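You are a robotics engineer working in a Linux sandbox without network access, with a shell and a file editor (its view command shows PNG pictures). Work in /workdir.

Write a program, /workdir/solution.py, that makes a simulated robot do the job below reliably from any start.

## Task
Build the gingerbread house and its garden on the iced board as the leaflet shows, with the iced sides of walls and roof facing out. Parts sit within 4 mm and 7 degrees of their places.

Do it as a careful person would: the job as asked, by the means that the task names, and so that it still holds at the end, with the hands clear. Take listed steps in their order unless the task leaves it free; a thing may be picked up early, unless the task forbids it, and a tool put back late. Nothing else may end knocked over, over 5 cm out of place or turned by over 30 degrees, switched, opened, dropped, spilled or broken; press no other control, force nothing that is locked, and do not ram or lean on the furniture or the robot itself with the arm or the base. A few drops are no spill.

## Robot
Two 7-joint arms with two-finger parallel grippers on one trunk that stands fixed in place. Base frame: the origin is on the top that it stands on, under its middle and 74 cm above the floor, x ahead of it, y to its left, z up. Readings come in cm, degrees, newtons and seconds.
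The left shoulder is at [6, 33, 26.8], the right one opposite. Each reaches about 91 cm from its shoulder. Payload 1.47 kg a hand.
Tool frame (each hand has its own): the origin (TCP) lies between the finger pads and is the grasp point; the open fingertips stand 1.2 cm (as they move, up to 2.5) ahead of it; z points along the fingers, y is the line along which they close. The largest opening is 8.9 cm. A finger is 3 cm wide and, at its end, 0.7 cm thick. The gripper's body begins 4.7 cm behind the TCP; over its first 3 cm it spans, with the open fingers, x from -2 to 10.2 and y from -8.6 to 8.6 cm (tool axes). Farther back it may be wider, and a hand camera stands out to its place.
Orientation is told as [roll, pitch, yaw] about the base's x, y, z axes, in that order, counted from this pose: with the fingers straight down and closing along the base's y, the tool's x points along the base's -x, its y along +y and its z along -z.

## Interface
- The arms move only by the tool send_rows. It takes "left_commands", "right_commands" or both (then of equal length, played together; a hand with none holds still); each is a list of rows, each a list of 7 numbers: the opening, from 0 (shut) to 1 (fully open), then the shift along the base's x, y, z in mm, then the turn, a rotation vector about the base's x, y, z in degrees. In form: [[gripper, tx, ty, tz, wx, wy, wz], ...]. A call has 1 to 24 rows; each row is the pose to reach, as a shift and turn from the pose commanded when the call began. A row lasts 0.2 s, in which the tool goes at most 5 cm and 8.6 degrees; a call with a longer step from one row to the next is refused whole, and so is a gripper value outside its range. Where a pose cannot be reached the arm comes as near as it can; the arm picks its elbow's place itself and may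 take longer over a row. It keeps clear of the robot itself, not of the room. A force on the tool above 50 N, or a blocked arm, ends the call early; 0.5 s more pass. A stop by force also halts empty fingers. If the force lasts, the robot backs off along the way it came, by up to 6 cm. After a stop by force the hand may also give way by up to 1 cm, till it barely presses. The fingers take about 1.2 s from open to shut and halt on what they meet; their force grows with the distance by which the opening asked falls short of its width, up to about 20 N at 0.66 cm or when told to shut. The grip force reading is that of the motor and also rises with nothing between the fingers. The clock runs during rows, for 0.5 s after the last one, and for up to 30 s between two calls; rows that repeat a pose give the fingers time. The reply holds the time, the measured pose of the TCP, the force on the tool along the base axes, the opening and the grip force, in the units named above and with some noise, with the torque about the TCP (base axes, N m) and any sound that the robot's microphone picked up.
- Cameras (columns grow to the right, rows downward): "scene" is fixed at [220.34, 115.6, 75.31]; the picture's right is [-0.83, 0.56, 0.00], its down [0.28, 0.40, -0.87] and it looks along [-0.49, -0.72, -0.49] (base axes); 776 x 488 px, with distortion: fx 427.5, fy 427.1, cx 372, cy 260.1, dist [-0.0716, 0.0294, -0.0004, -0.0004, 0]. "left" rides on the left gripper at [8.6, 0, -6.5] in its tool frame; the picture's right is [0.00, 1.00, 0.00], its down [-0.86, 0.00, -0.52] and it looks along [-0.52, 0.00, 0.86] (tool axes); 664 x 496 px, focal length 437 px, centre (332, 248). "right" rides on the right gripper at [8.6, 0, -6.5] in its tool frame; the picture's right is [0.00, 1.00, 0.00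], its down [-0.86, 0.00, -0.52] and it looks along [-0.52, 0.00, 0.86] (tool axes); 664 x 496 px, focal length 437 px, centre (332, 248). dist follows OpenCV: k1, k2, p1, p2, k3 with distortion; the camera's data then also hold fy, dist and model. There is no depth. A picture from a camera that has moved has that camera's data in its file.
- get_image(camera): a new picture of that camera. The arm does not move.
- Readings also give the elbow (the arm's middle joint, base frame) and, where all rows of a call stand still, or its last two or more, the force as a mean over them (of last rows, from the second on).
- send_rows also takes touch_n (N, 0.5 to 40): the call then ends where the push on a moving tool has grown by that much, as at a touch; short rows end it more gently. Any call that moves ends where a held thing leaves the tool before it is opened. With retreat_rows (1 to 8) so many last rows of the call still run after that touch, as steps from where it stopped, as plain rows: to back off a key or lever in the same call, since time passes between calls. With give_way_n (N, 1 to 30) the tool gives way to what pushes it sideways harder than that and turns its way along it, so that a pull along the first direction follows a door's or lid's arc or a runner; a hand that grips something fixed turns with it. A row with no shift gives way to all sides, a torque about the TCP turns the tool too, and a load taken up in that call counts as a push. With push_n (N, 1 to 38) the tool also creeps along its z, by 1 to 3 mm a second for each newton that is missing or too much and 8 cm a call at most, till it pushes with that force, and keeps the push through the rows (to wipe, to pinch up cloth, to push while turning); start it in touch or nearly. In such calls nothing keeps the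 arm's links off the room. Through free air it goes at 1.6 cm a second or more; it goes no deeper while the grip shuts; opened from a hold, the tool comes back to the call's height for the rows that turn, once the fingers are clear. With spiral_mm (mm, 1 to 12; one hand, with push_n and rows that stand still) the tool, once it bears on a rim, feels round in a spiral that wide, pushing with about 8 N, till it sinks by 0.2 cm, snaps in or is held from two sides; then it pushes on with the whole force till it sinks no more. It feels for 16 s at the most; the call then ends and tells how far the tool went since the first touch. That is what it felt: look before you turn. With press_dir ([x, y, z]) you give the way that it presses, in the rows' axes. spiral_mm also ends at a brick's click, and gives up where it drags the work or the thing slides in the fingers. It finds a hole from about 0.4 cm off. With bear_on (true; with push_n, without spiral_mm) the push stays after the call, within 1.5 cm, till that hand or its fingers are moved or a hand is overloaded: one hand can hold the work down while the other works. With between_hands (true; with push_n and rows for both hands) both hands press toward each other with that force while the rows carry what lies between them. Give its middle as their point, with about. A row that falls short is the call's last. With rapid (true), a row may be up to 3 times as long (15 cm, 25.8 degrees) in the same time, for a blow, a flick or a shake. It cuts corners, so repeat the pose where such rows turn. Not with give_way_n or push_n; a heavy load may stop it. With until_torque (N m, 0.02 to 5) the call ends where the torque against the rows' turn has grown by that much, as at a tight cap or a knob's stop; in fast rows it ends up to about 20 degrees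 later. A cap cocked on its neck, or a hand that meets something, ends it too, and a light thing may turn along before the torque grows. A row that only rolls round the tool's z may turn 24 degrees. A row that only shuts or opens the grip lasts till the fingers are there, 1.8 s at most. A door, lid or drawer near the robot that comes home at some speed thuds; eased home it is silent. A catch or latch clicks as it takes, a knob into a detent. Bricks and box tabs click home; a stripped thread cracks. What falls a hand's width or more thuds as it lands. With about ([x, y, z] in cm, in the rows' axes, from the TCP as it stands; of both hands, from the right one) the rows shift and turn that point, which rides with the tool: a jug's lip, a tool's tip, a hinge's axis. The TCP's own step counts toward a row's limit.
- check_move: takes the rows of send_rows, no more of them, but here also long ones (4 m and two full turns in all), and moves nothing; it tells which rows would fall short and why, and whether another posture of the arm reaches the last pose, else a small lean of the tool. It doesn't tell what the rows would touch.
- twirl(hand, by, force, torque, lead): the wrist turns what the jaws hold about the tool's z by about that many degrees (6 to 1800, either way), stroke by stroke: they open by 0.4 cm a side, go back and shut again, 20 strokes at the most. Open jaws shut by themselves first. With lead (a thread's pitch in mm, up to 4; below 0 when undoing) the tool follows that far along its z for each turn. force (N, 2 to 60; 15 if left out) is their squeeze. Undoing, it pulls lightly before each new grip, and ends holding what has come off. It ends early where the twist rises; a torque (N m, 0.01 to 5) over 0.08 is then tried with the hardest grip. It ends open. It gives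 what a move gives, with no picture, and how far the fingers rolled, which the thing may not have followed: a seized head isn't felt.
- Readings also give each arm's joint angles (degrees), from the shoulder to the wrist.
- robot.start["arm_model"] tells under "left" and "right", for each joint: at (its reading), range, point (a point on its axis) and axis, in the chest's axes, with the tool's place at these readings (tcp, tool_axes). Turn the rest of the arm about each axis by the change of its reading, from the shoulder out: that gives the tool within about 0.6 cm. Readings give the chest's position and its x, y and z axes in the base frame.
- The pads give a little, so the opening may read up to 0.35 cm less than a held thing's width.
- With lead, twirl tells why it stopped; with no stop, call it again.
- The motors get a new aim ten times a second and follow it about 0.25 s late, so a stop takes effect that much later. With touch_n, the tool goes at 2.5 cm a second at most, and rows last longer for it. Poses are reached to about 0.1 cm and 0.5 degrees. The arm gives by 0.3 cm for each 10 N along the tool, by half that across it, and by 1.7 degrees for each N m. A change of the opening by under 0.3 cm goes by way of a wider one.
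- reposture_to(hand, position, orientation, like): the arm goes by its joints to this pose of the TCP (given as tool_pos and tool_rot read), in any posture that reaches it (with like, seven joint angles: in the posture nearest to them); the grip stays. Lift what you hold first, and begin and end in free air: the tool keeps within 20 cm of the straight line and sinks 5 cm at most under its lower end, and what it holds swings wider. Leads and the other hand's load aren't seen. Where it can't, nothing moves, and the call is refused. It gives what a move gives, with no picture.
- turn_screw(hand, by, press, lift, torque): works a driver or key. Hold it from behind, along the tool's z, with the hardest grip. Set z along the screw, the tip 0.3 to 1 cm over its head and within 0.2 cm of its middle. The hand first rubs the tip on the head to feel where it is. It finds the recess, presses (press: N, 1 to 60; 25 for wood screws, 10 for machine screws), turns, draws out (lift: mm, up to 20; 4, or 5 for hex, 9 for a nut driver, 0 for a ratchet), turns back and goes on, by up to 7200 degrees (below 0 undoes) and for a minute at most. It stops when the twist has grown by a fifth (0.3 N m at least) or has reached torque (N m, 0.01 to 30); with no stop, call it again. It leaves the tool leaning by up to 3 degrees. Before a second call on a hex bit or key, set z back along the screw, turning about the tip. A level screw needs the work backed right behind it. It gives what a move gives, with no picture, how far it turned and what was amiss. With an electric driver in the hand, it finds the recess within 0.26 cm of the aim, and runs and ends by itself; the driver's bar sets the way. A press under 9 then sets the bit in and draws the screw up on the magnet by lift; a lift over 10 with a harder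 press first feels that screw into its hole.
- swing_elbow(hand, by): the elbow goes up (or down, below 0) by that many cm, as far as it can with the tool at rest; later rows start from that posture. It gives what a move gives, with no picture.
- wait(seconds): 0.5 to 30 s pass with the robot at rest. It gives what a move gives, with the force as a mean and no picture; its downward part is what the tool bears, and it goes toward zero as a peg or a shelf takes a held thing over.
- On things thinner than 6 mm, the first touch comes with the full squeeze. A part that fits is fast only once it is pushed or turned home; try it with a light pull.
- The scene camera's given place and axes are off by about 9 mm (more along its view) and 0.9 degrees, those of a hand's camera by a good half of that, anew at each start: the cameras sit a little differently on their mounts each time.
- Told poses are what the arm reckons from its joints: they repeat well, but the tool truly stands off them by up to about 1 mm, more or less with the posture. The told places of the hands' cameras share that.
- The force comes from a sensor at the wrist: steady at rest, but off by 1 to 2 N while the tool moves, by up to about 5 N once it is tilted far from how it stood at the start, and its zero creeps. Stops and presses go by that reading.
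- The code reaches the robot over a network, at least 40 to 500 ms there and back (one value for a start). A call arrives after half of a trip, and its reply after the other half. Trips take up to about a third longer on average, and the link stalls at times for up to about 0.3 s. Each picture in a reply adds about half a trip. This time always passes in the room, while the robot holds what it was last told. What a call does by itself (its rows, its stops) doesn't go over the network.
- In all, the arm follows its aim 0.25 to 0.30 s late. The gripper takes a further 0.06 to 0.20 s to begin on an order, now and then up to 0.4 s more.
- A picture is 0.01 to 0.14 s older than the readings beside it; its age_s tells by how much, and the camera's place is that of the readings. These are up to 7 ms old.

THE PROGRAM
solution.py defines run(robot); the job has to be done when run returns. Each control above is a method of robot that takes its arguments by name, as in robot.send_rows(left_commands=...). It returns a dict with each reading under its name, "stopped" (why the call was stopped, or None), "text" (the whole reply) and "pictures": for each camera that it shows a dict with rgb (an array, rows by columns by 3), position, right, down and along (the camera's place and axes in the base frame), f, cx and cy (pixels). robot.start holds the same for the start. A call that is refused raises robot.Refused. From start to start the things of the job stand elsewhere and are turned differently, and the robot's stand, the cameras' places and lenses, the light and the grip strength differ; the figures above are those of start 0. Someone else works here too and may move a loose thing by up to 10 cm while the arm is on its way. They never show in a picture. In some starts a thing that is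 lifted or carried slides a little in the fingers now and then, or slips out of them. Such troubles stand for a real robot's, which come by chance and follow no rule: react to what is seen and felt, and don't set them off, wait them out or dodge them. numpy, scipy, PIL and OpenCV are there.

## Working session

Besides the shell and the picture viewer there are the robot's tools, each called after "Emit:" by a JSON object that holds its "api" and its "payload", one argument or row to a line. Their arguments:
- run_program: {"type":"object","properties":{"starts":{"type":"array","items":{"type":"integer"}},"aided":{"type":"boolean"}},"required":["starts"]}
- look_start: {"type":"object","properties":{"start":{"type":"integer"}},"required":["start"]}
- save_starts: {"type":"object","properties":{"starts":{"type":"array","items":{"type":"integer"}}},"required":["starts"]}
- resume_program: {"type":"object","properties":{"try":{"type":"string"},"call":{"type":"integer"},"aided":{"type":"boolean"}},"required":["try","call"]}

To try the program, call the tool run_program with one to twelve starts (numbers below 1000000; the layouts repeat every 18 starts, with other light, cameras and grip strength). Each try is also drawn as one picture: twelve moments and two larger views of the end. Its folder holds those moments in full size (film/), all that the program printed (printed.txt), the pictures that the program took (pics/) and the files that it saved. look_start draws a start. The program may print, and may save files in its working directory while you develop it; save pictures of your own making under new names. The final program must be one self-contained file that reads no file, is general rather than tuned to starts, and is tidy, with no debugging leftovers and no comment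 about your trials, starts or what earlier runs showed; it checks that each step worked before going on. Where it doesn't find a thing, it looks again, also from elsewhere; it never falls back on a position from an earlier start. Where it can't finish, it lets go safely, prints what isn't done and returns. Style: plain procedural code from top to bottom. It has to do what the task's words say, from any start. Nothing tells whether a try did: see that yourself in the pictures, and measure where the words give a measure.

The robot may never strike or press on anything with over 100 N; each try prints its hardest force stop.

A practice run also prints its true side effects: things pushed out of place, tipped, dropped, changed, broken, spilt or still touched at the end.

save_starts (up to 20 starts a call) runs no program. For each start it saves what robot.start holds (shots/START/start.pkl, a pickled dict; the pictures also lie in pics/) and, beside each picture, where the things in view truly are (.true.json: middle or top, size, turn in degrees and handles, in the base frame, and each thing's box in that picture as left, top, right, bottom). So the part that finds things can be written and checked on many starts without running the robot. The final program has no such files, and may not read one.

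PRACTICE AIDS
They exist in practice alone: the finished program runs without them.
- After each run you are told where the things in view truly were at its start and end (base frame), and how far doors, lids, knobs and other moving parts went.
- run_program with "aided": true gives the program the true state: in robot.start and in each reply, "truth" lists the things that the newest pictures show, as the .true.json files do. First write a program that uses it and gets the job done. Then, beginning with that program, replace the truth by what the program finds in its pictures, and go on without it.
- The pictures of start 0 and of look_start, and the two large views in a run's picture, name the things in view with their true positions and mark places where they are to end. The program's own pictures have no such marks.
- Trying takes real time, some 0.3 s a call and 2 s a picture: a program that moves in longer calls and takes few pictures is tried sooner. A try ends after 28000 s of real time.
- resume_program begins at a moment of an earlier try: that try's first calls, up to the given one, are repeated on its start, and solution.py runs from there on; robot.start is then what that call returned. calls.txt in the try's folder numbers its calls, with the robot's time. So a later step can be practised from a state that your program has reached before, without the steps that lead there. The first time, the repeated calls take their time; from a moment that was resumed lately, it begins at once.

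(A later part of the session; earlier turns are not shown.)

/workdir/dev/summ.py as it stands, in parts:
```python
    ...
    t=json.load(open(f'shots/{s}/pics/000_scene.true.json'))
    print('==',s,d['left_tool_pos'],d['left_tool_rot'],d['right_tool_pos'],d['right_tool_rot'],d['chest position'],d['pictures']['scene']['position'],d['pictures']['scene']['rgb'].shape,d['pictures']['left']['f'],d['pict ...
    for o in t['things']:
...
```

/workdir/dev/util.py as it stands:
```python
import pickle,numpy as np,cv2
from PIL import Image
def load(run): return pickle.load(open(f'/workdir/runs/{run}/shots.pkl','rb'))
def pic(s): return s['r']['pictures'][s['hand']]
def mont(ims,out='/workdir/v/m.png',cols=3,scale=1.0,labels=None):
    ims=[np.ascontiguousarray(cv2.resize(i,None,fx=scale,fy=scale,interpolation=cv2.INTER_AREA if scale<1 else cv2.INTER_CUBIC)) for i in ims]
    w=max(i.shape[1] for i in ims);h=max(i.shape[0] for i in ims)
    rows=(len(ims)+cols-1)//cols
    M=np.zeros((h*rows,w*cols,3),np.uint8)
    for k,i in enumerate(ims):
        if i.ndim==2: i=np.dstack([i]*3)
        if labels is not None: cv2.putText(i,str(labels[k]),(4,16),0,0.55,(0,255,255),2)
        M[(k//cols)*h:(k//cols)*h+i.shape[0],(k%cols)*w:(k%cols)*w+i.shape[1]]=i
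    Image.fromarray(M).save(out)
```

View /workdir/v/a.png

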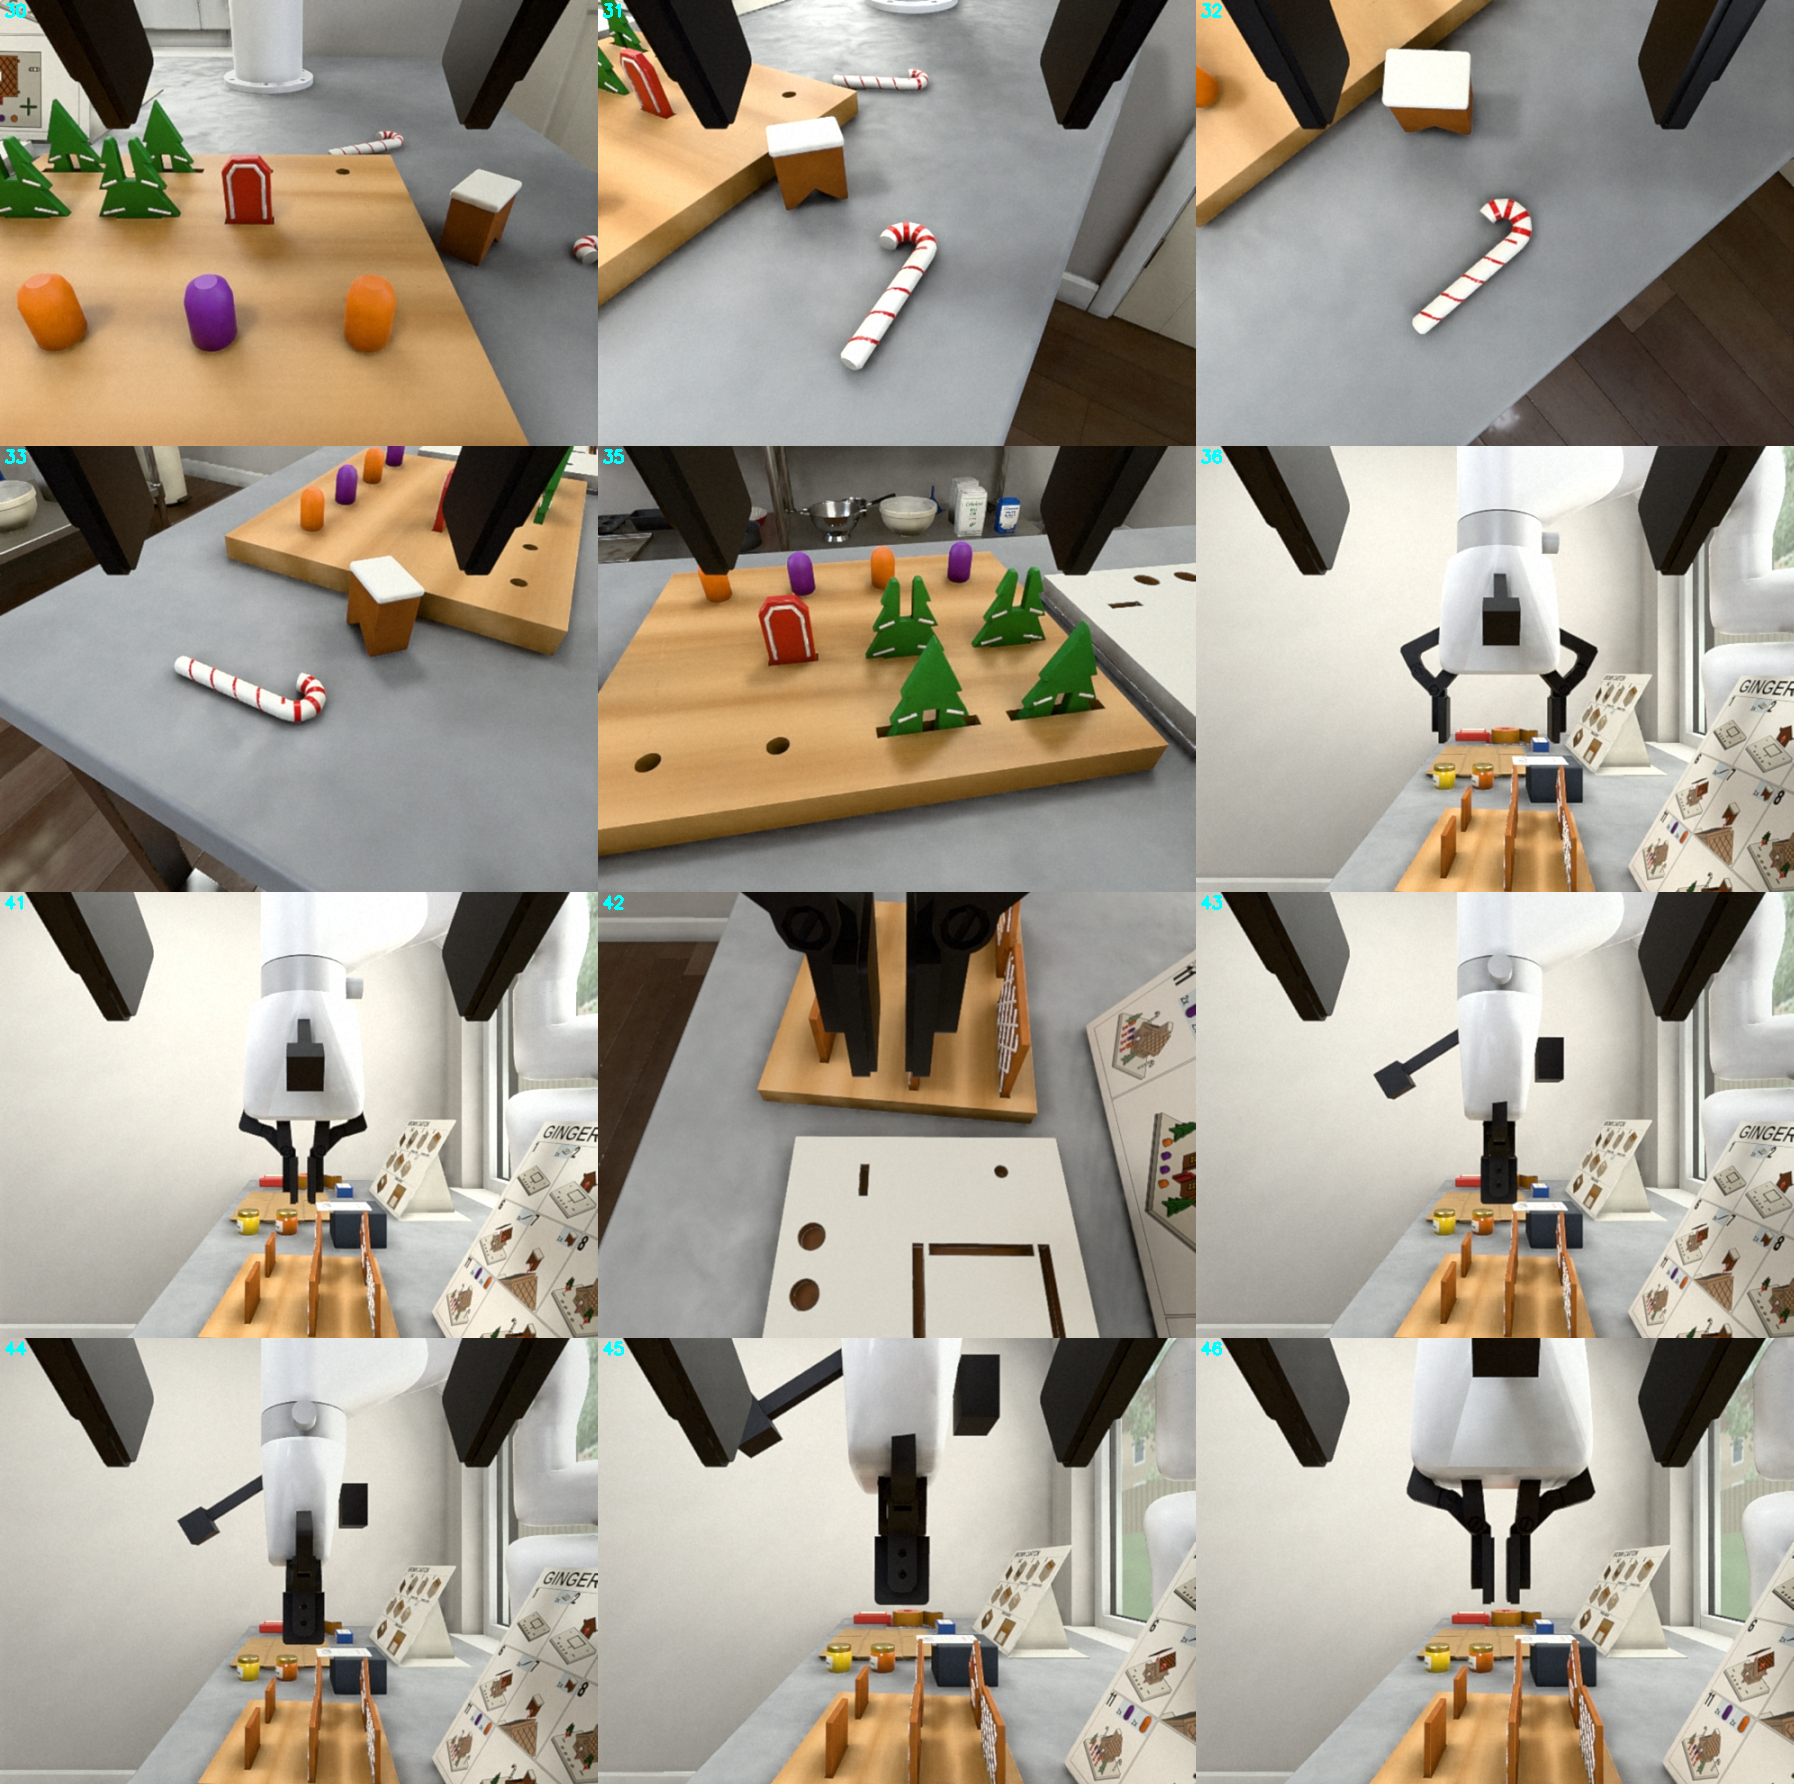

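```bash
cd /workdir && cat > dev/ba.py <<'E'
import sys; sys.path.insert(0,'dev')
from util import *
from scipy.spatial.transform import Rotation as Rot
from scipy.optimize import least_squares
from scipy.ndimage import map_coordinates
np.set_printoptions(precision=3,suppress=True,linewidth=170)
def cam(s,c=np.zeros(10)):
    p=pic(s); R=np.array([p['right'],p['down'],p['along']]).T
    u,_,vt=np.linalg.svd(R); R=u@vt
    return dict(o=p['position']+R@c[:3],R=R@Rot.from_rotvec(c[3:6],degrees=True).as_matrix(),f=p['f']*(1+c[6]/100),k=c[7],cx=p['cx']-.5+c[8],cy=p['cy']-.5+c[9],rgb=p['rgb'])
def proj(C,P):
    q=(P-C['o'])@C['R']; x=q[...,:2]/q[...,2:]
    x=x*(1+C['k']*(x**2).sum(-1,keepdims=True))
    return x*C['f']+[C['cx'],C['cy']]
def rect(C,o,ex,ey,w,h,res):
    u,v=np.meshgrid(np.arange(int(w*res))/res,np.arange(int(h*res))/res)
    P=np.array(o)+u[...,None]*np.array(ex)+v[...,None]*np.array(ey)
    q=proj(C,P).astype(np.float32)
    return cv2.remap(C['rgb'],q[...,0],q[...,1],cv2.INTER_CUBIC)
if __name__=='__main__':
    S=load('004_start1')
    im=rect(cam(S[5]),[33,-11,1.8],[0,1,0],[1,0,0],26,20,20)
    n,l,st,ce=cv2.connectedComponentsWithStats((im[...,2]<120).astype(np.uint8))
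    F=[]
    for i in range(1,n):
        if st[i,4]>150 and st[i,0]>5 and st[i,1]>5 and st[i,0]+st[i,2]<515:
            w,h=st[i,2]/20,st[i,3]/20
            F.append([ce[i,0]/20-13,10-ce[i,1]/20,w,h])
    F=np.array(F); print(F)
    rnd=np.abs(F[:,2]-F[:,3])<.3
    def pts(F):
        P=[];N=[]
        for f,r in zip(F,list(rnd)+[False]):
            if r:
                for a in np.arange(16)*np.pi/8:
                    n=np.array([np.cos(a),np.sin(a)]);P.append(f[:2]+n*f[2:]/2);N.append(n)
            else:
                for ax in (0,1):
                    for sg in(-1,1):
                        for t in np.linspace(-1,1,7):
                            n=np.zeros(2);n[ax]=sg;q=f[:2]+n*f[2:]/2;q[1-ax]+=t*(f[3-ax]/2-.22);P.append(q);N.append(n)
        P=np.array(P);N=np.array(N)
        return np.c_[43-P[:,1],2+P[:,0],0*P[:,0]+1.8],np.c_[-N[:,1],N[:,0],0*N[:,0]]
    V=[s for s in S if s['name'] in('b','bc')]
    nf=F.size
    x=np.r_[np.zeros(20),F.ravel(),np.zeros(4),np.zeros(len(V))]
    def cs(x,s): return cam(s,x[:10] if s['hand']=='right' else x[10:20])
    def off(x,s): return np.array([0,0,x[20+nf]])+(x[21+nf:24+nf] if s['hand']=='left' else 0)
    for it,rg in enumerate((12,12,8,5,4,4)):
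        P,N=pts(x[20:20+nf].reshape(-1,4)); obs=[]
        for s in V:
            C=cs(x,s);q=proj(C,P+off(x,s));n=proj(C,P+off(x,s)+np.cross(N,[0,0,1])*.01)-q;n=np.c_[n[:,1],-n[:,0]];n/=np.linalg.norm(n,axis=1)[:,None]
            n*=np.sign(((proj(C,P+off(x,s)+N*.01)-q)*n).sum(1))[:,None]
            t=np.arange(-rg,rg+.01,.25);Q=q[:,None]+n[:,None]*t[:,None]
            g=map_coordinates(cv2.GaussianBlur(C['rgb'][...,1].astype(float),(0,0),.8),[Q[...,1],Q[...,0]],order=3,mode='nearest')
            d=np.gradient(g,axis=1)*4;k=d[:,1:-1].argmax(1)+1;r=np.arange(len(k))
            a,b,c=d[r,k-1],d[r,k],d[r,k+1];tt=t[k]+.25*np.clip(.5*(a-c)/(a-2*b+c-1e-9),-1,1)
            ok=(b>30)&(q[:,0]>8)&(q[:,0]<655)&(q[:,1]>8)&(q[:,1]<488)&~((q[:,1]>310)&(abs(q[:,0]-332)>140))
            obs.append((ok,n[ok],(q+n*tt[:,None])[ok]))
        def res(x,split=False):
            P,N=pts(x[20:20+nf].reshape(-1,4))
            o=[((proj(cs(x,s),P[ok]+off(x,s))-m)*n).sum(1)+x[24+nf+i] for i,(s,(ok,n,m)) in enumerate(zip(V,obs))]
            if split: return o
            w=100 if it<4 else .01
            return np.concatenate(o+[x[6:10]*w,x[16:20]*w,x[24+nf:]*.3,(x[20:20+nf]-F.ravel())*(3 if it<2 else 0)])
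        x=least_squares(res,x,loss='cauchy',f_scale=rg/6,max_nfev=12).x
        if it in(3,5):
            print(x[:10],x[10:20],x[20+nf:24+nf],x[24+nf:],sep='\n');print(np.array([np.median(abs(o)) for o in res(x,1)]))
            print(x[20:20+nf].reshape(-1,4))
            np.save(f'v/cal{it}.npy',x[:20])
E
python3 dev/ba.py
```

```text
[[ 0.286  7.237 10.1    0.8  ]
 [-4.4    3.1    0.8    6.85 ]
 [ 4.877  3.083  0.8    6.9  ]
 [-9.875  5.098  1.     0.95 ]
 [10.489  5.077  1.     1.   ]
 [ 0.194 -1.055 10.05   0.85 ]
 [ 1.996 -3.214  0.75   2.65 ]
 [-9.234 -4.818  2.4    0.7  ]
 [ 9.73  -4.969  2.5    0.7  ]
 [-5.2   -8.133  1.85   1.85 ]
 [-1.628 -8.166  1.8    1.9  ]
 [ 1.971 -8.204  1.85   1.85 ]
 [ 5.573 -8.241  1.9    1.85 ]]
[-0.386  0.442  0.043 -0.087  1.053 -0.27   0.     0.     0.    -0.   ]
[-0.065 -0.467 -0.551 -0.487  0.117 -0.187 -0.    -0.001  0.    -0.   ]
[-0.069  0.054 -0.046  0.046]
[-0.449 -0.534 -0.501 -0.524 -0.428 -0.429 -0.442 -0.457 -0.348 -0.343 -0.363 -0.303 -0.391 -0.44  -0.479 -0.475 -0.448 -0.405 -0.427]
[0.203 0.142 0.12  0.148 0.137 0.128 0.109 0.164 0.145 0.27  0.347 0.242 0.114 0.111 0.196 0.085 0.421 0.116 0.186]
[[  0.062   7.738  10.112   0.805]
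 [ -4.586   3.586   0.807   6.908]
 [  4.717   3.594   0.808   6.907]
 [-10.142   5.582   1.02    1.023]
 [ 10.27    5.596   1.034   1.03 ]
 [  0.064  -0.563  10.104   0.799]
 [  1.871  -2.718   0.802   2.698]
 [ -9.433  -4.427   2.501   0.699]
 [  9.574  -4.419   2.511   0.707]
 [ -5.327  -7.727   1.901   1.907]
 [ -1.726  -7.727   1.905   1.907]
 [  1.877  -7.725   1.907   1.911]
 [  5.474  -7.723   1.907   1.911]]
[-0.386  0.442  0.039  0.006  1.106 -0.272 -0.001  0.002  0.419 -0.75 ]
[-0.066 -0.47  -0.487 -0.393  0.138 -0.192 -0.22  -0.001  0.146 -0.797]
[-0.068  0.054 -0.046  0.049]
[-0.464 -0.549 -0.512 -0.539 -0.442 -0.448 -0.454 -0.471 -0.378 -0.37  -0.382 -0.337 -0.399 -0.455 -0.491 -0.488 -0.457 -0.428 -0.44 ]
[0.2   0.146 0.113 0.157 0.137 0.117 0.113 0.172 0.155 0.253 0.306 0.233 0.108 0.101 0.18  0.081 0.425 0.114 0.176]
[[  0.062   7.737  10.113   0.807]
 [ -4.587   3.585   0.809   6.91 ]
 [  4.718   3.594   0.81    6.909]
 [-10.142   5.58    1.021   1.025]
 [ 10.267   5.596   1.036   1.032]
 [  0.064  -0.564  10.107   0.801]
 [  1.871  -2.719   0.804   2.701]
 [ -9.434  -4.428   2.502   0.702]
 [  9.575  -4.418   2.512   0.708]
 [ -5.327  -7.728   1.903   1.91 ]
 [ -1.726  -7.728   1.907   1.91 ]
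 [  1.877  -7.725   1.909   1.913]
 [  5.475  -7.723   1.91    1.914]]
```

```bash
cd /workdir && cat > dev/meas.py <<'E'
import sys; sys.path.insert(0,'dev')
from ba import *
X=np.load('v/cal3.npy')
def C(s):
    c=cam(s,X[:10] if s['hand']=='right' else X[10:])
    c['o']=c['o']-np.array([0.015,0.068,-.069])-(np.array([.054,-.046,.046]) if s['hand']=='left' else 0)
    return c
def grid(c,o,ex,ez,x0,x1,z0,z1,res=60):
    o=np.array(o,float);ex=np.array(ex,float);ez=np.array(ez,float)
    im=rect(c,o+x0*ex+z1*ez,ex,-ez,x1-x0,z1-z0,res); g=im.copy()
    for x in range(int(np.ceil(x0)),int(x1)+1):
        u=int((x-x0)*res);cv2.line(g,(u,0),(u,9999),(0,255,255),1);
    for z in range(int(np.ceil(z0)),int(z1)+1):
        u=int((z1-z)*res);cv2.line(g,(0,u),(9999,u),(0,255,255),1)
    im=cv2.addWeighted(im,.6,g,.4,0)
    for x in range(int(np.ceil(x0)),int(x1)+1): cv2.putText(im,str(x),(int((x-x0)*res)+2,12),0,.45,(0,0,255),1)
    for z in range(int(np.ceil(z0)),int(z1)+1): cv2.putText(im,str(z),(2,int((z1-z)*res)-2),0,.45,(0,0,255),1)
    return im
def face(c,ctr,yaw,yoff,*a,**k):
    ex=np.array([np.cos(np.radians(yaw)),np.sin(np.radians(yaw)),0]);ey=np.cross([0,0,1],ex)
    return grid(c,np.array(ctr)+ey*yoff,ex,[0,0,1],*a,**k)
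if __name__=='__main__':
    S=load('004_start1')
    a=face(C(S[15]),[42,-34.9,.6],85,-.35,-8,8,0,12)
    b=np.hstack([face(C(S[29]),[44.5,28,.6],90,-.3,-3,3,0,8,res=90),face(C(S[29]),[45,34.5,.6],90,-.35,-2,2,0,8,res=90)])
    c=np.hstack([face(C(S[35]),[38.5,28,.6],90,.3,-3,3,0,8,res=90),face(C(S[31]),[44.9,47.7,0],137,-1.1,-2.3,2.3,-1,7,res=90)])
    d=np.hstack([grid(C(S[32]),[48.8,54.8,.5],[.017,-1,0],[-1,-.017,0],-2.5,2.5,-4.5,4.5,80),grid(C(S[32]),[44.9,47.7,4.1],[-.731,.682,0],[-.682,-.731,0],-3,3,-4.5,4.5,80)])
    mont([a,b,c,d],cols=2)
    def tool(i):
        r=S[i]['r'];return np.array(r['right_tool_pos']),Rot.from_euler('xyz',r['right_tool_rot'],degrees=True).as_matrix()@np.diag([-1,1,-1.])
    ims=[]
    for i,ax in((36,1),(37,1),(39,1),(41,1),(43,0)):
        p,R=tool(i);print(S[i]['r']['right_finger_gap']);ims.append(grid(C(S[i]),p,R[:,ax],-R[:,2],-9 if ax else -7,9 if ax else 11,-3,20,res=28))
    p,R=tool(46);ims.append(grid(C(S[46]),p-R[:,0]*1.3,R[:,1],-R[:,2],-4,4,-3,7,res=63))
    mont(ims,'v/a.png',cols=3)
E
python3 dev/meas.py
```

```text
Traceback (most recent call last):
  File "/workdir/dev/meas.py", line 33, in <module>
    p,R=tool(i);print(S[i]['r']['right_finger_gap']);ims.append(grid(C(S[i]),p,R[:,ax],-R[:,2],-9 if ax else -7,9 if ax else 11,-3,20,res=28))
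        ~~~~^^^
  File "/workdir/dev/meas.py", line 30, in tool
    r=S[i]['r'];return np.array(r['right_tool_pos']),Rot.from_euler('xyz',r['right_tool_rot'],degrees=True).as_matrix()@np.diag([-1,1,-1.])
                                ~^^^^^^^^^^^^^^^^^^
KeyError: 'right_tool_pos'
```

View /workdir/v/m.png

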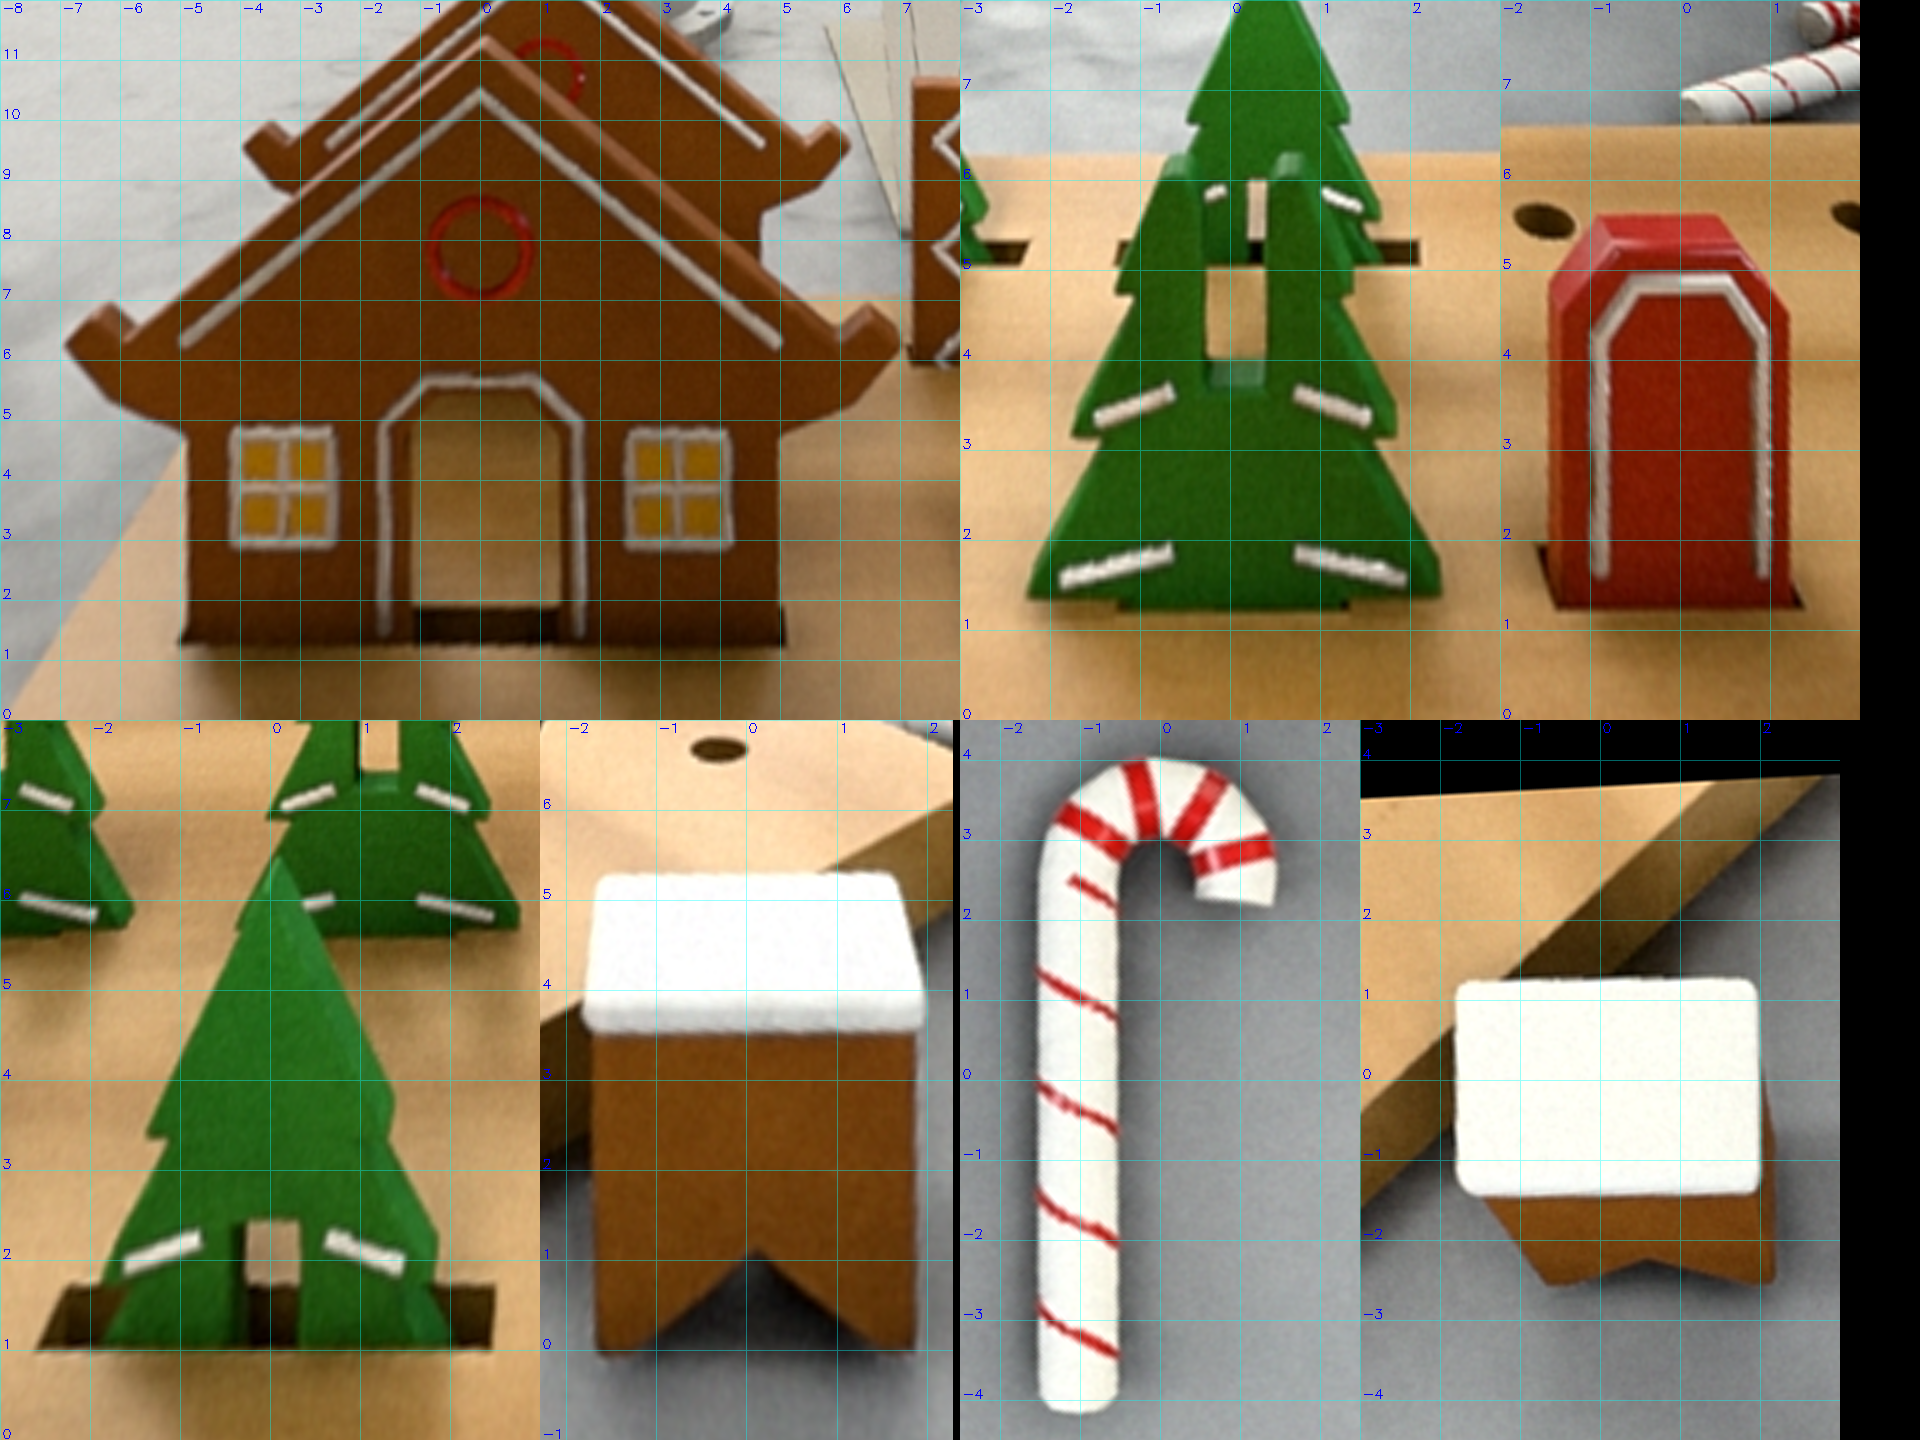

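View /workdir/v/a.png

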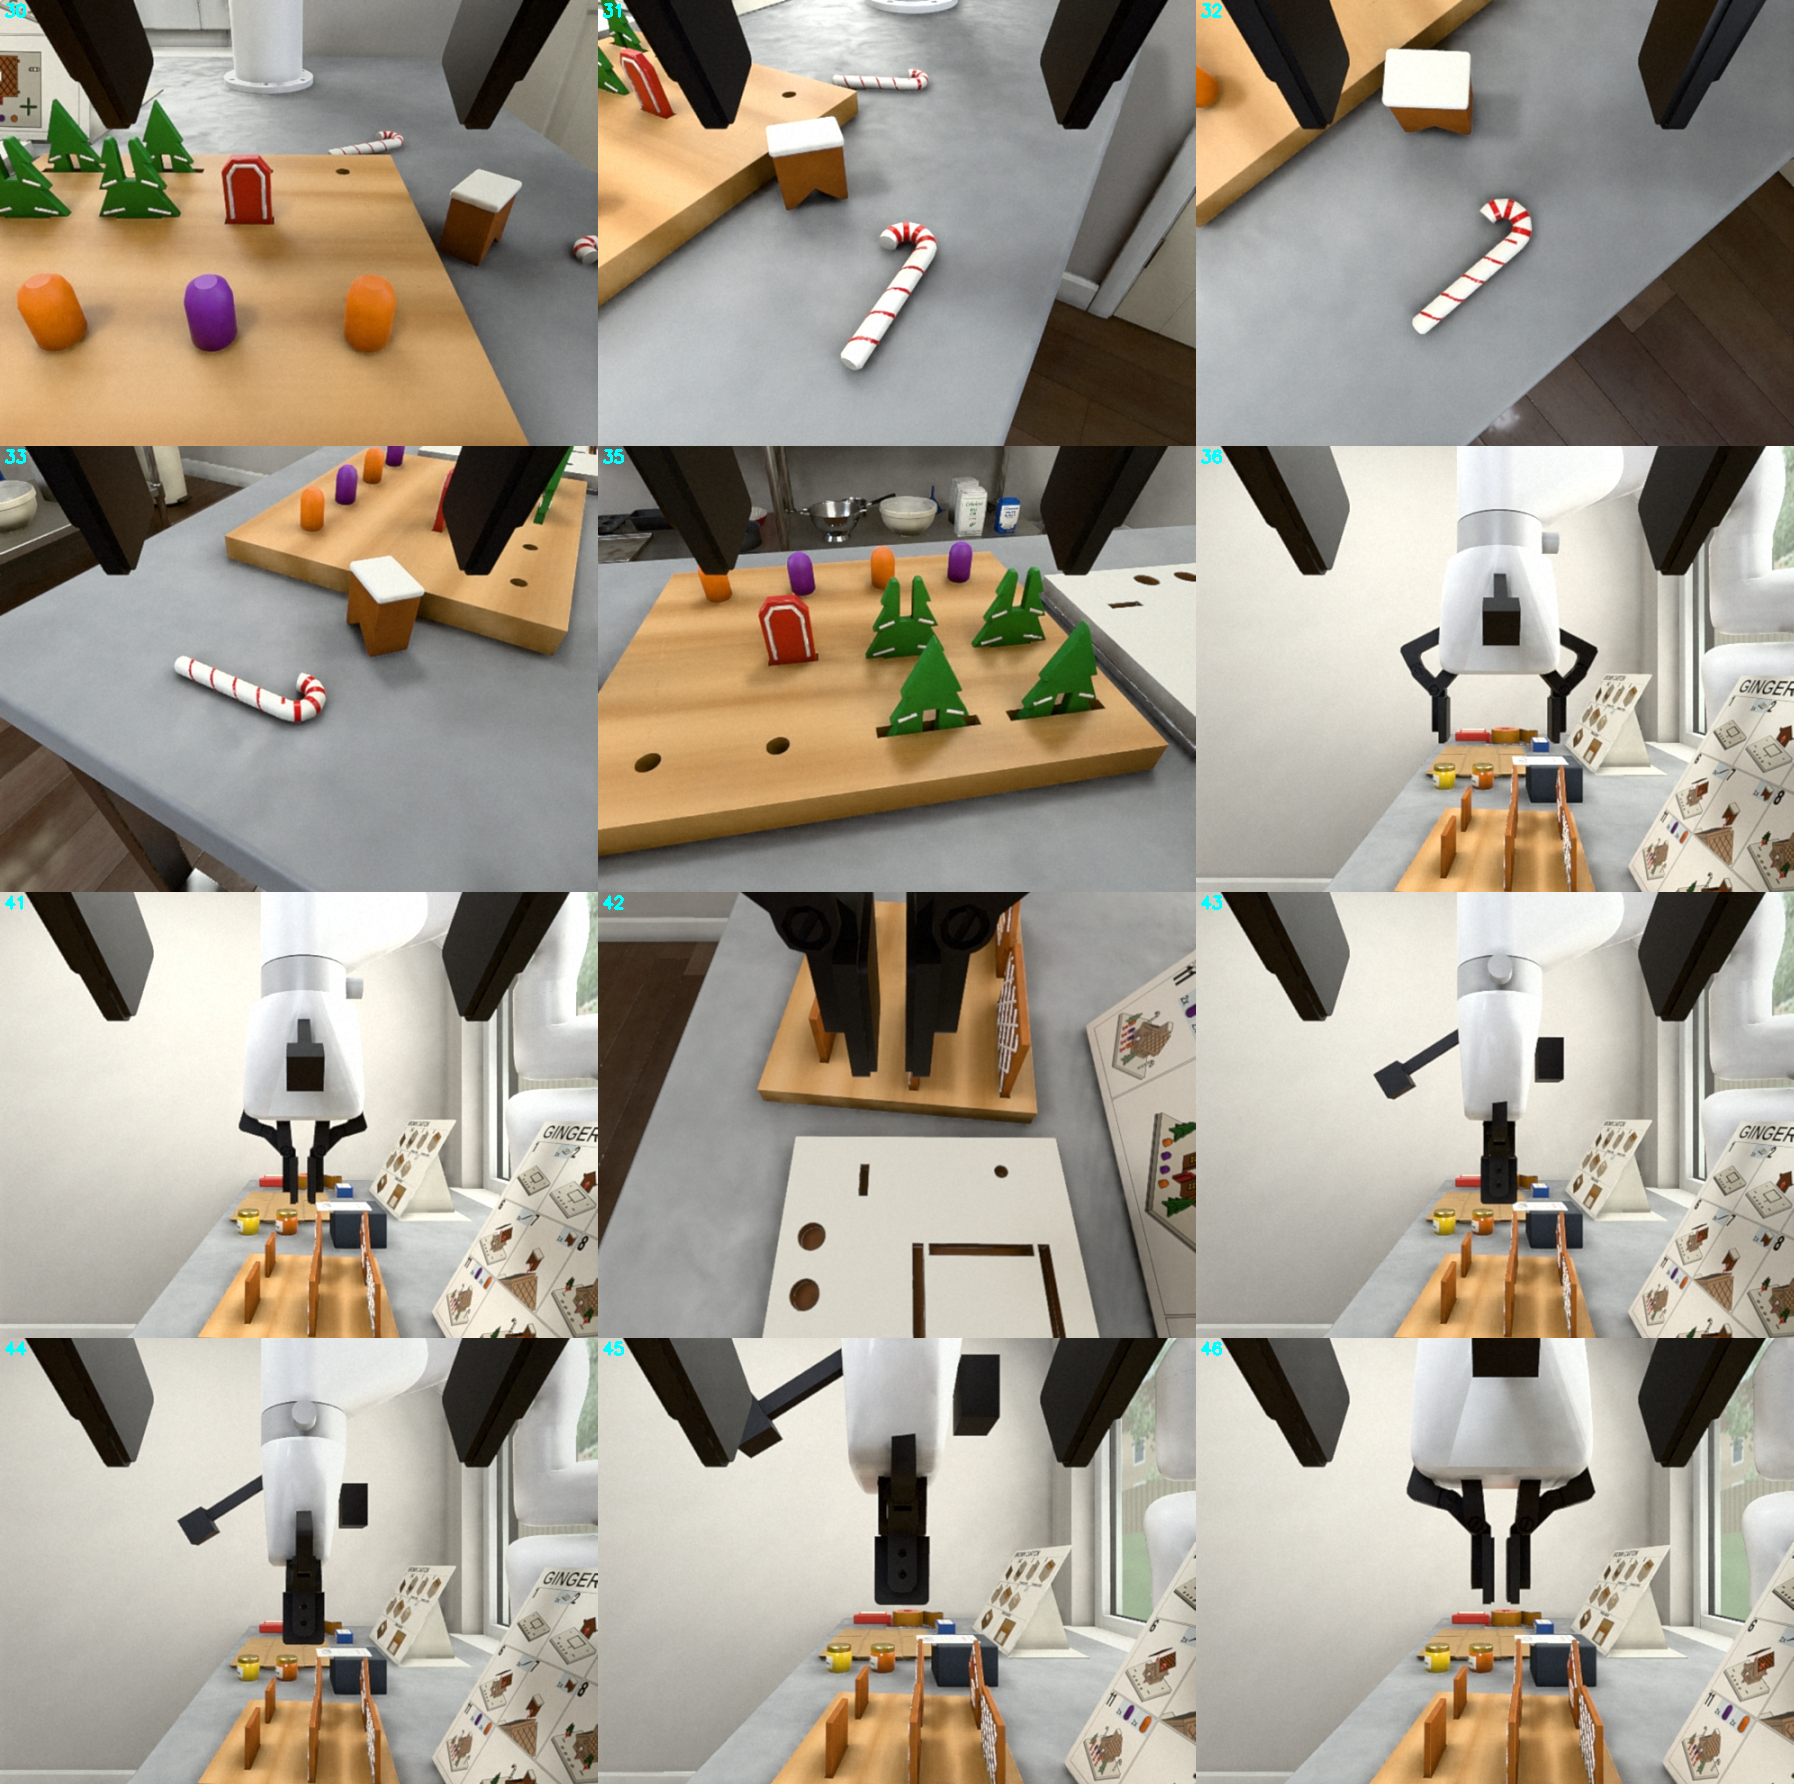

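```bash
cd /workdir && rm v/a.png; python3 - <<'E'
import sys; sys.path.insert(0,'dev')
from meas import *
S=load('004_start1');print(S[36]['r'].keys())
def tool(i): return np.array([45,-5,22.]),Rot.from_euler('z',-180 if i in(43,44,45) else -90,degrees=True).as_matrix()@np.diag([-1,1,-1.])
ims=[]
for i,ax in((36,1),(37,1),(39,1),(41,1),(43,0)):
    p,R=tool(i);ims.append(grid(C(S[i]),p,R[:,ax],-R[:,2],-9 if ax else -7,9 if ax else 11,-3,20,res=28))
p,R=tool(46);ims.append(grid(C(S[46]),p+R[:,0]*1.3,R[:,1],-R[:,2],-4,4,-3,7,res=63))
mont(ims,'v/a.png',cols=3)
E
```

```text
dict_keys(['stopped', 'text', 'taken', 'truth', 'pictures'])
```

View /workdir/v/a.png

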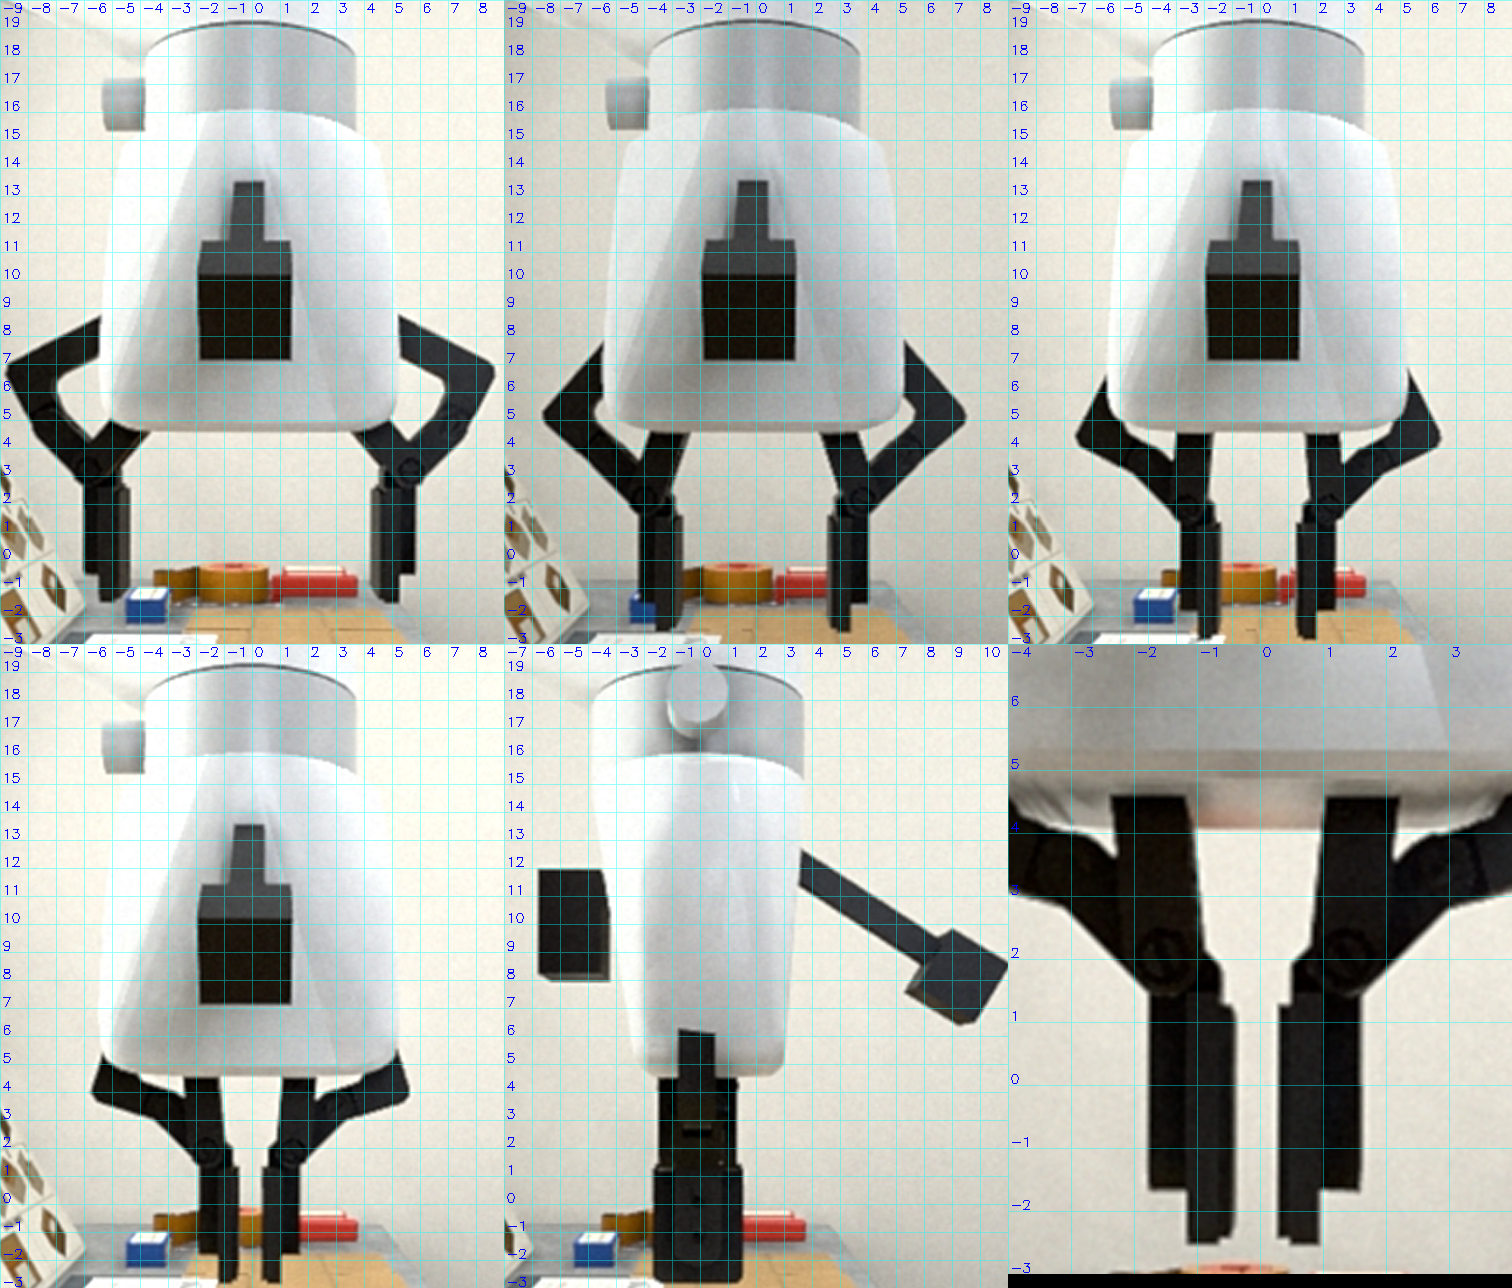

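```bash
cd /workdir
python3 - <<'E'
import json,numpy as np,sys
sys.path.insert(0,'dev')
from meas import *
A=[];B=[]
for s in range(18):
    t=json.load(open(f'shots/{s}/pics/000_scene.true.json'))['things']
    for idx,L in(([1,2,5,10,6,11],A),([12,7,8,13,3,15],B)):
        P=np.array([t[i]['centre'][:2] for i in idx]);d=P[4]-P[0] if L is A else P[4]-P[1];a=np.arctan2(d[1],d[0])
        L.append(np.c_[(P-P[0])@np.array([[np.cos(a),-np.sin(a)],[np.sin(a),np.cos(a)]]),[t[i]['yaw']-np.degrees(a) for i in idx]])
for L in(A,B): print(np.c_[np.mean(L,0),np.std(L,0)])
S=load('004_start1')
def top(c,ctr,yaw,*a):
    ex=np.array([np.cos(np.radians(yaw)),np.sin(np.radians(yaw)),0]);return grid(c,ctr,ex,np.cross([0,0,1],ex),*a)
a=top(C(S[13]),[42,-34.9,1.8],84.6,-9,23,-15,12,25);b=top(C(S[28]),[44.5,28,1.8],90,-12,20,-15,12,25)
L=load('002_start1');c=C(L[0])
def ray(c,u,v):
    u=663-(u/2-.25);v=495-(v/2-.25);return c['R']@np.array([(u-c['cx'])/c['f'],(v-c['cy'])/c['f'],1])
def hit(c,u,v,z=0):
    d=ray(c,u,v);return c['o']+d*(z-c['o'][2])/d[2]
# leaflet plane from feature matches
sift=cv2.SIFT_create();P=[]
for i,j in((1,2),(2,3),(4,5),(5,6),(7,8)):
    c1,c2=C(L[i]),C(L[j]);k1,d1=sift.detectAndCompute(c1['rgb'],None);k2,d2=sift.detectAndCompute(c2['rgb'],None)
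    for m,n in cv2.BFMatcher().knnMatch(d1,d2,k=2):
        if m.distance<.6*n.distance:
            r=[cc['R']@np.array([(k.pt[0]-cc['cx'])/cc['f'],(k.pt[1]-cc['cy'])/cc['f'],1]) for cc,k in((c1,k1[m.queryIdx]),(c2,k2[m.trainIdx]))]
            t,res,_,_=np.linalg.lstsq(np.c_[r[0],-r[1]],c2['o']-c1['o'],rcond=None)
            if res[0]<.005 and 15<t[0]<30:P.append(c1['o']+r[0]*t[0])
P=np.array(P)
x=least_squares(lambda x:P[:,0]-x[0]-x[1]*P[:,1]-x[2]*P[:,2],[25,0,-.5],loss='cauchy',f_scale=.1).x;print(x,np.degrees(np.arctan(x[2])))
n=np.array([1,-x[1],-x[2]])
def onp(u,v):
    d=ray(c,u,v);return c['o']+d*(x[0]-n@c['o'])/(n@d)
bl,br=onp(122,843),onp(1120,892);print(bl,br,np.linalg.norm(bl-br),onp(660,119))
ex=(br-bl)/np.linalg.norm(br-bl);ez=np.cross(n/np.linalg.norm(n),ex)
mont([a,b,grid(c,(bl+br)/2,ex,ez,-22,22,-2,34,18),grid(C(L[8]),(bl+br)/2,ex,ez,6.5,17,0,9,75)],cols=2)
E
```

```text
[[ 0.     0.     0.099  0.     0.     0.388]
 [ 0.002  7.498  0.099  0.044  0.047  0.388]
 [-0.003 -7.992  0.099  0.035  0.033  0.388]
 [13.999 -8.007  0.099  0.049  0.034  0.388]
 [14.006 -0.     0.099  0.041  0.     0.388]
 [14.003  7.505  0.099  0.049  0.019  0.388]]
[[ 0.     0.     2.146  0.     0.     0.214]
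 [-6.487 -0.253  2.146  0.024  0.018  0.214]
 [-6.729  5.754  2.146  0.031  0.029  0.214]
 [-0.229  5.997  2.146  0.037  0.028  0.214]
 [ 6.524 -0.253  2.146  0.027  0.018  0.214]
 [ 0.343 -8.993  2.146  0.024  0.03   0.214]]
[28.915  0.062 -0.578] -30.033008822004767
[ 27.137 -23.843   0.522] [29.696 18.145  0.593] 42.06649152539007 [13.525 -0.197 26.601]
```

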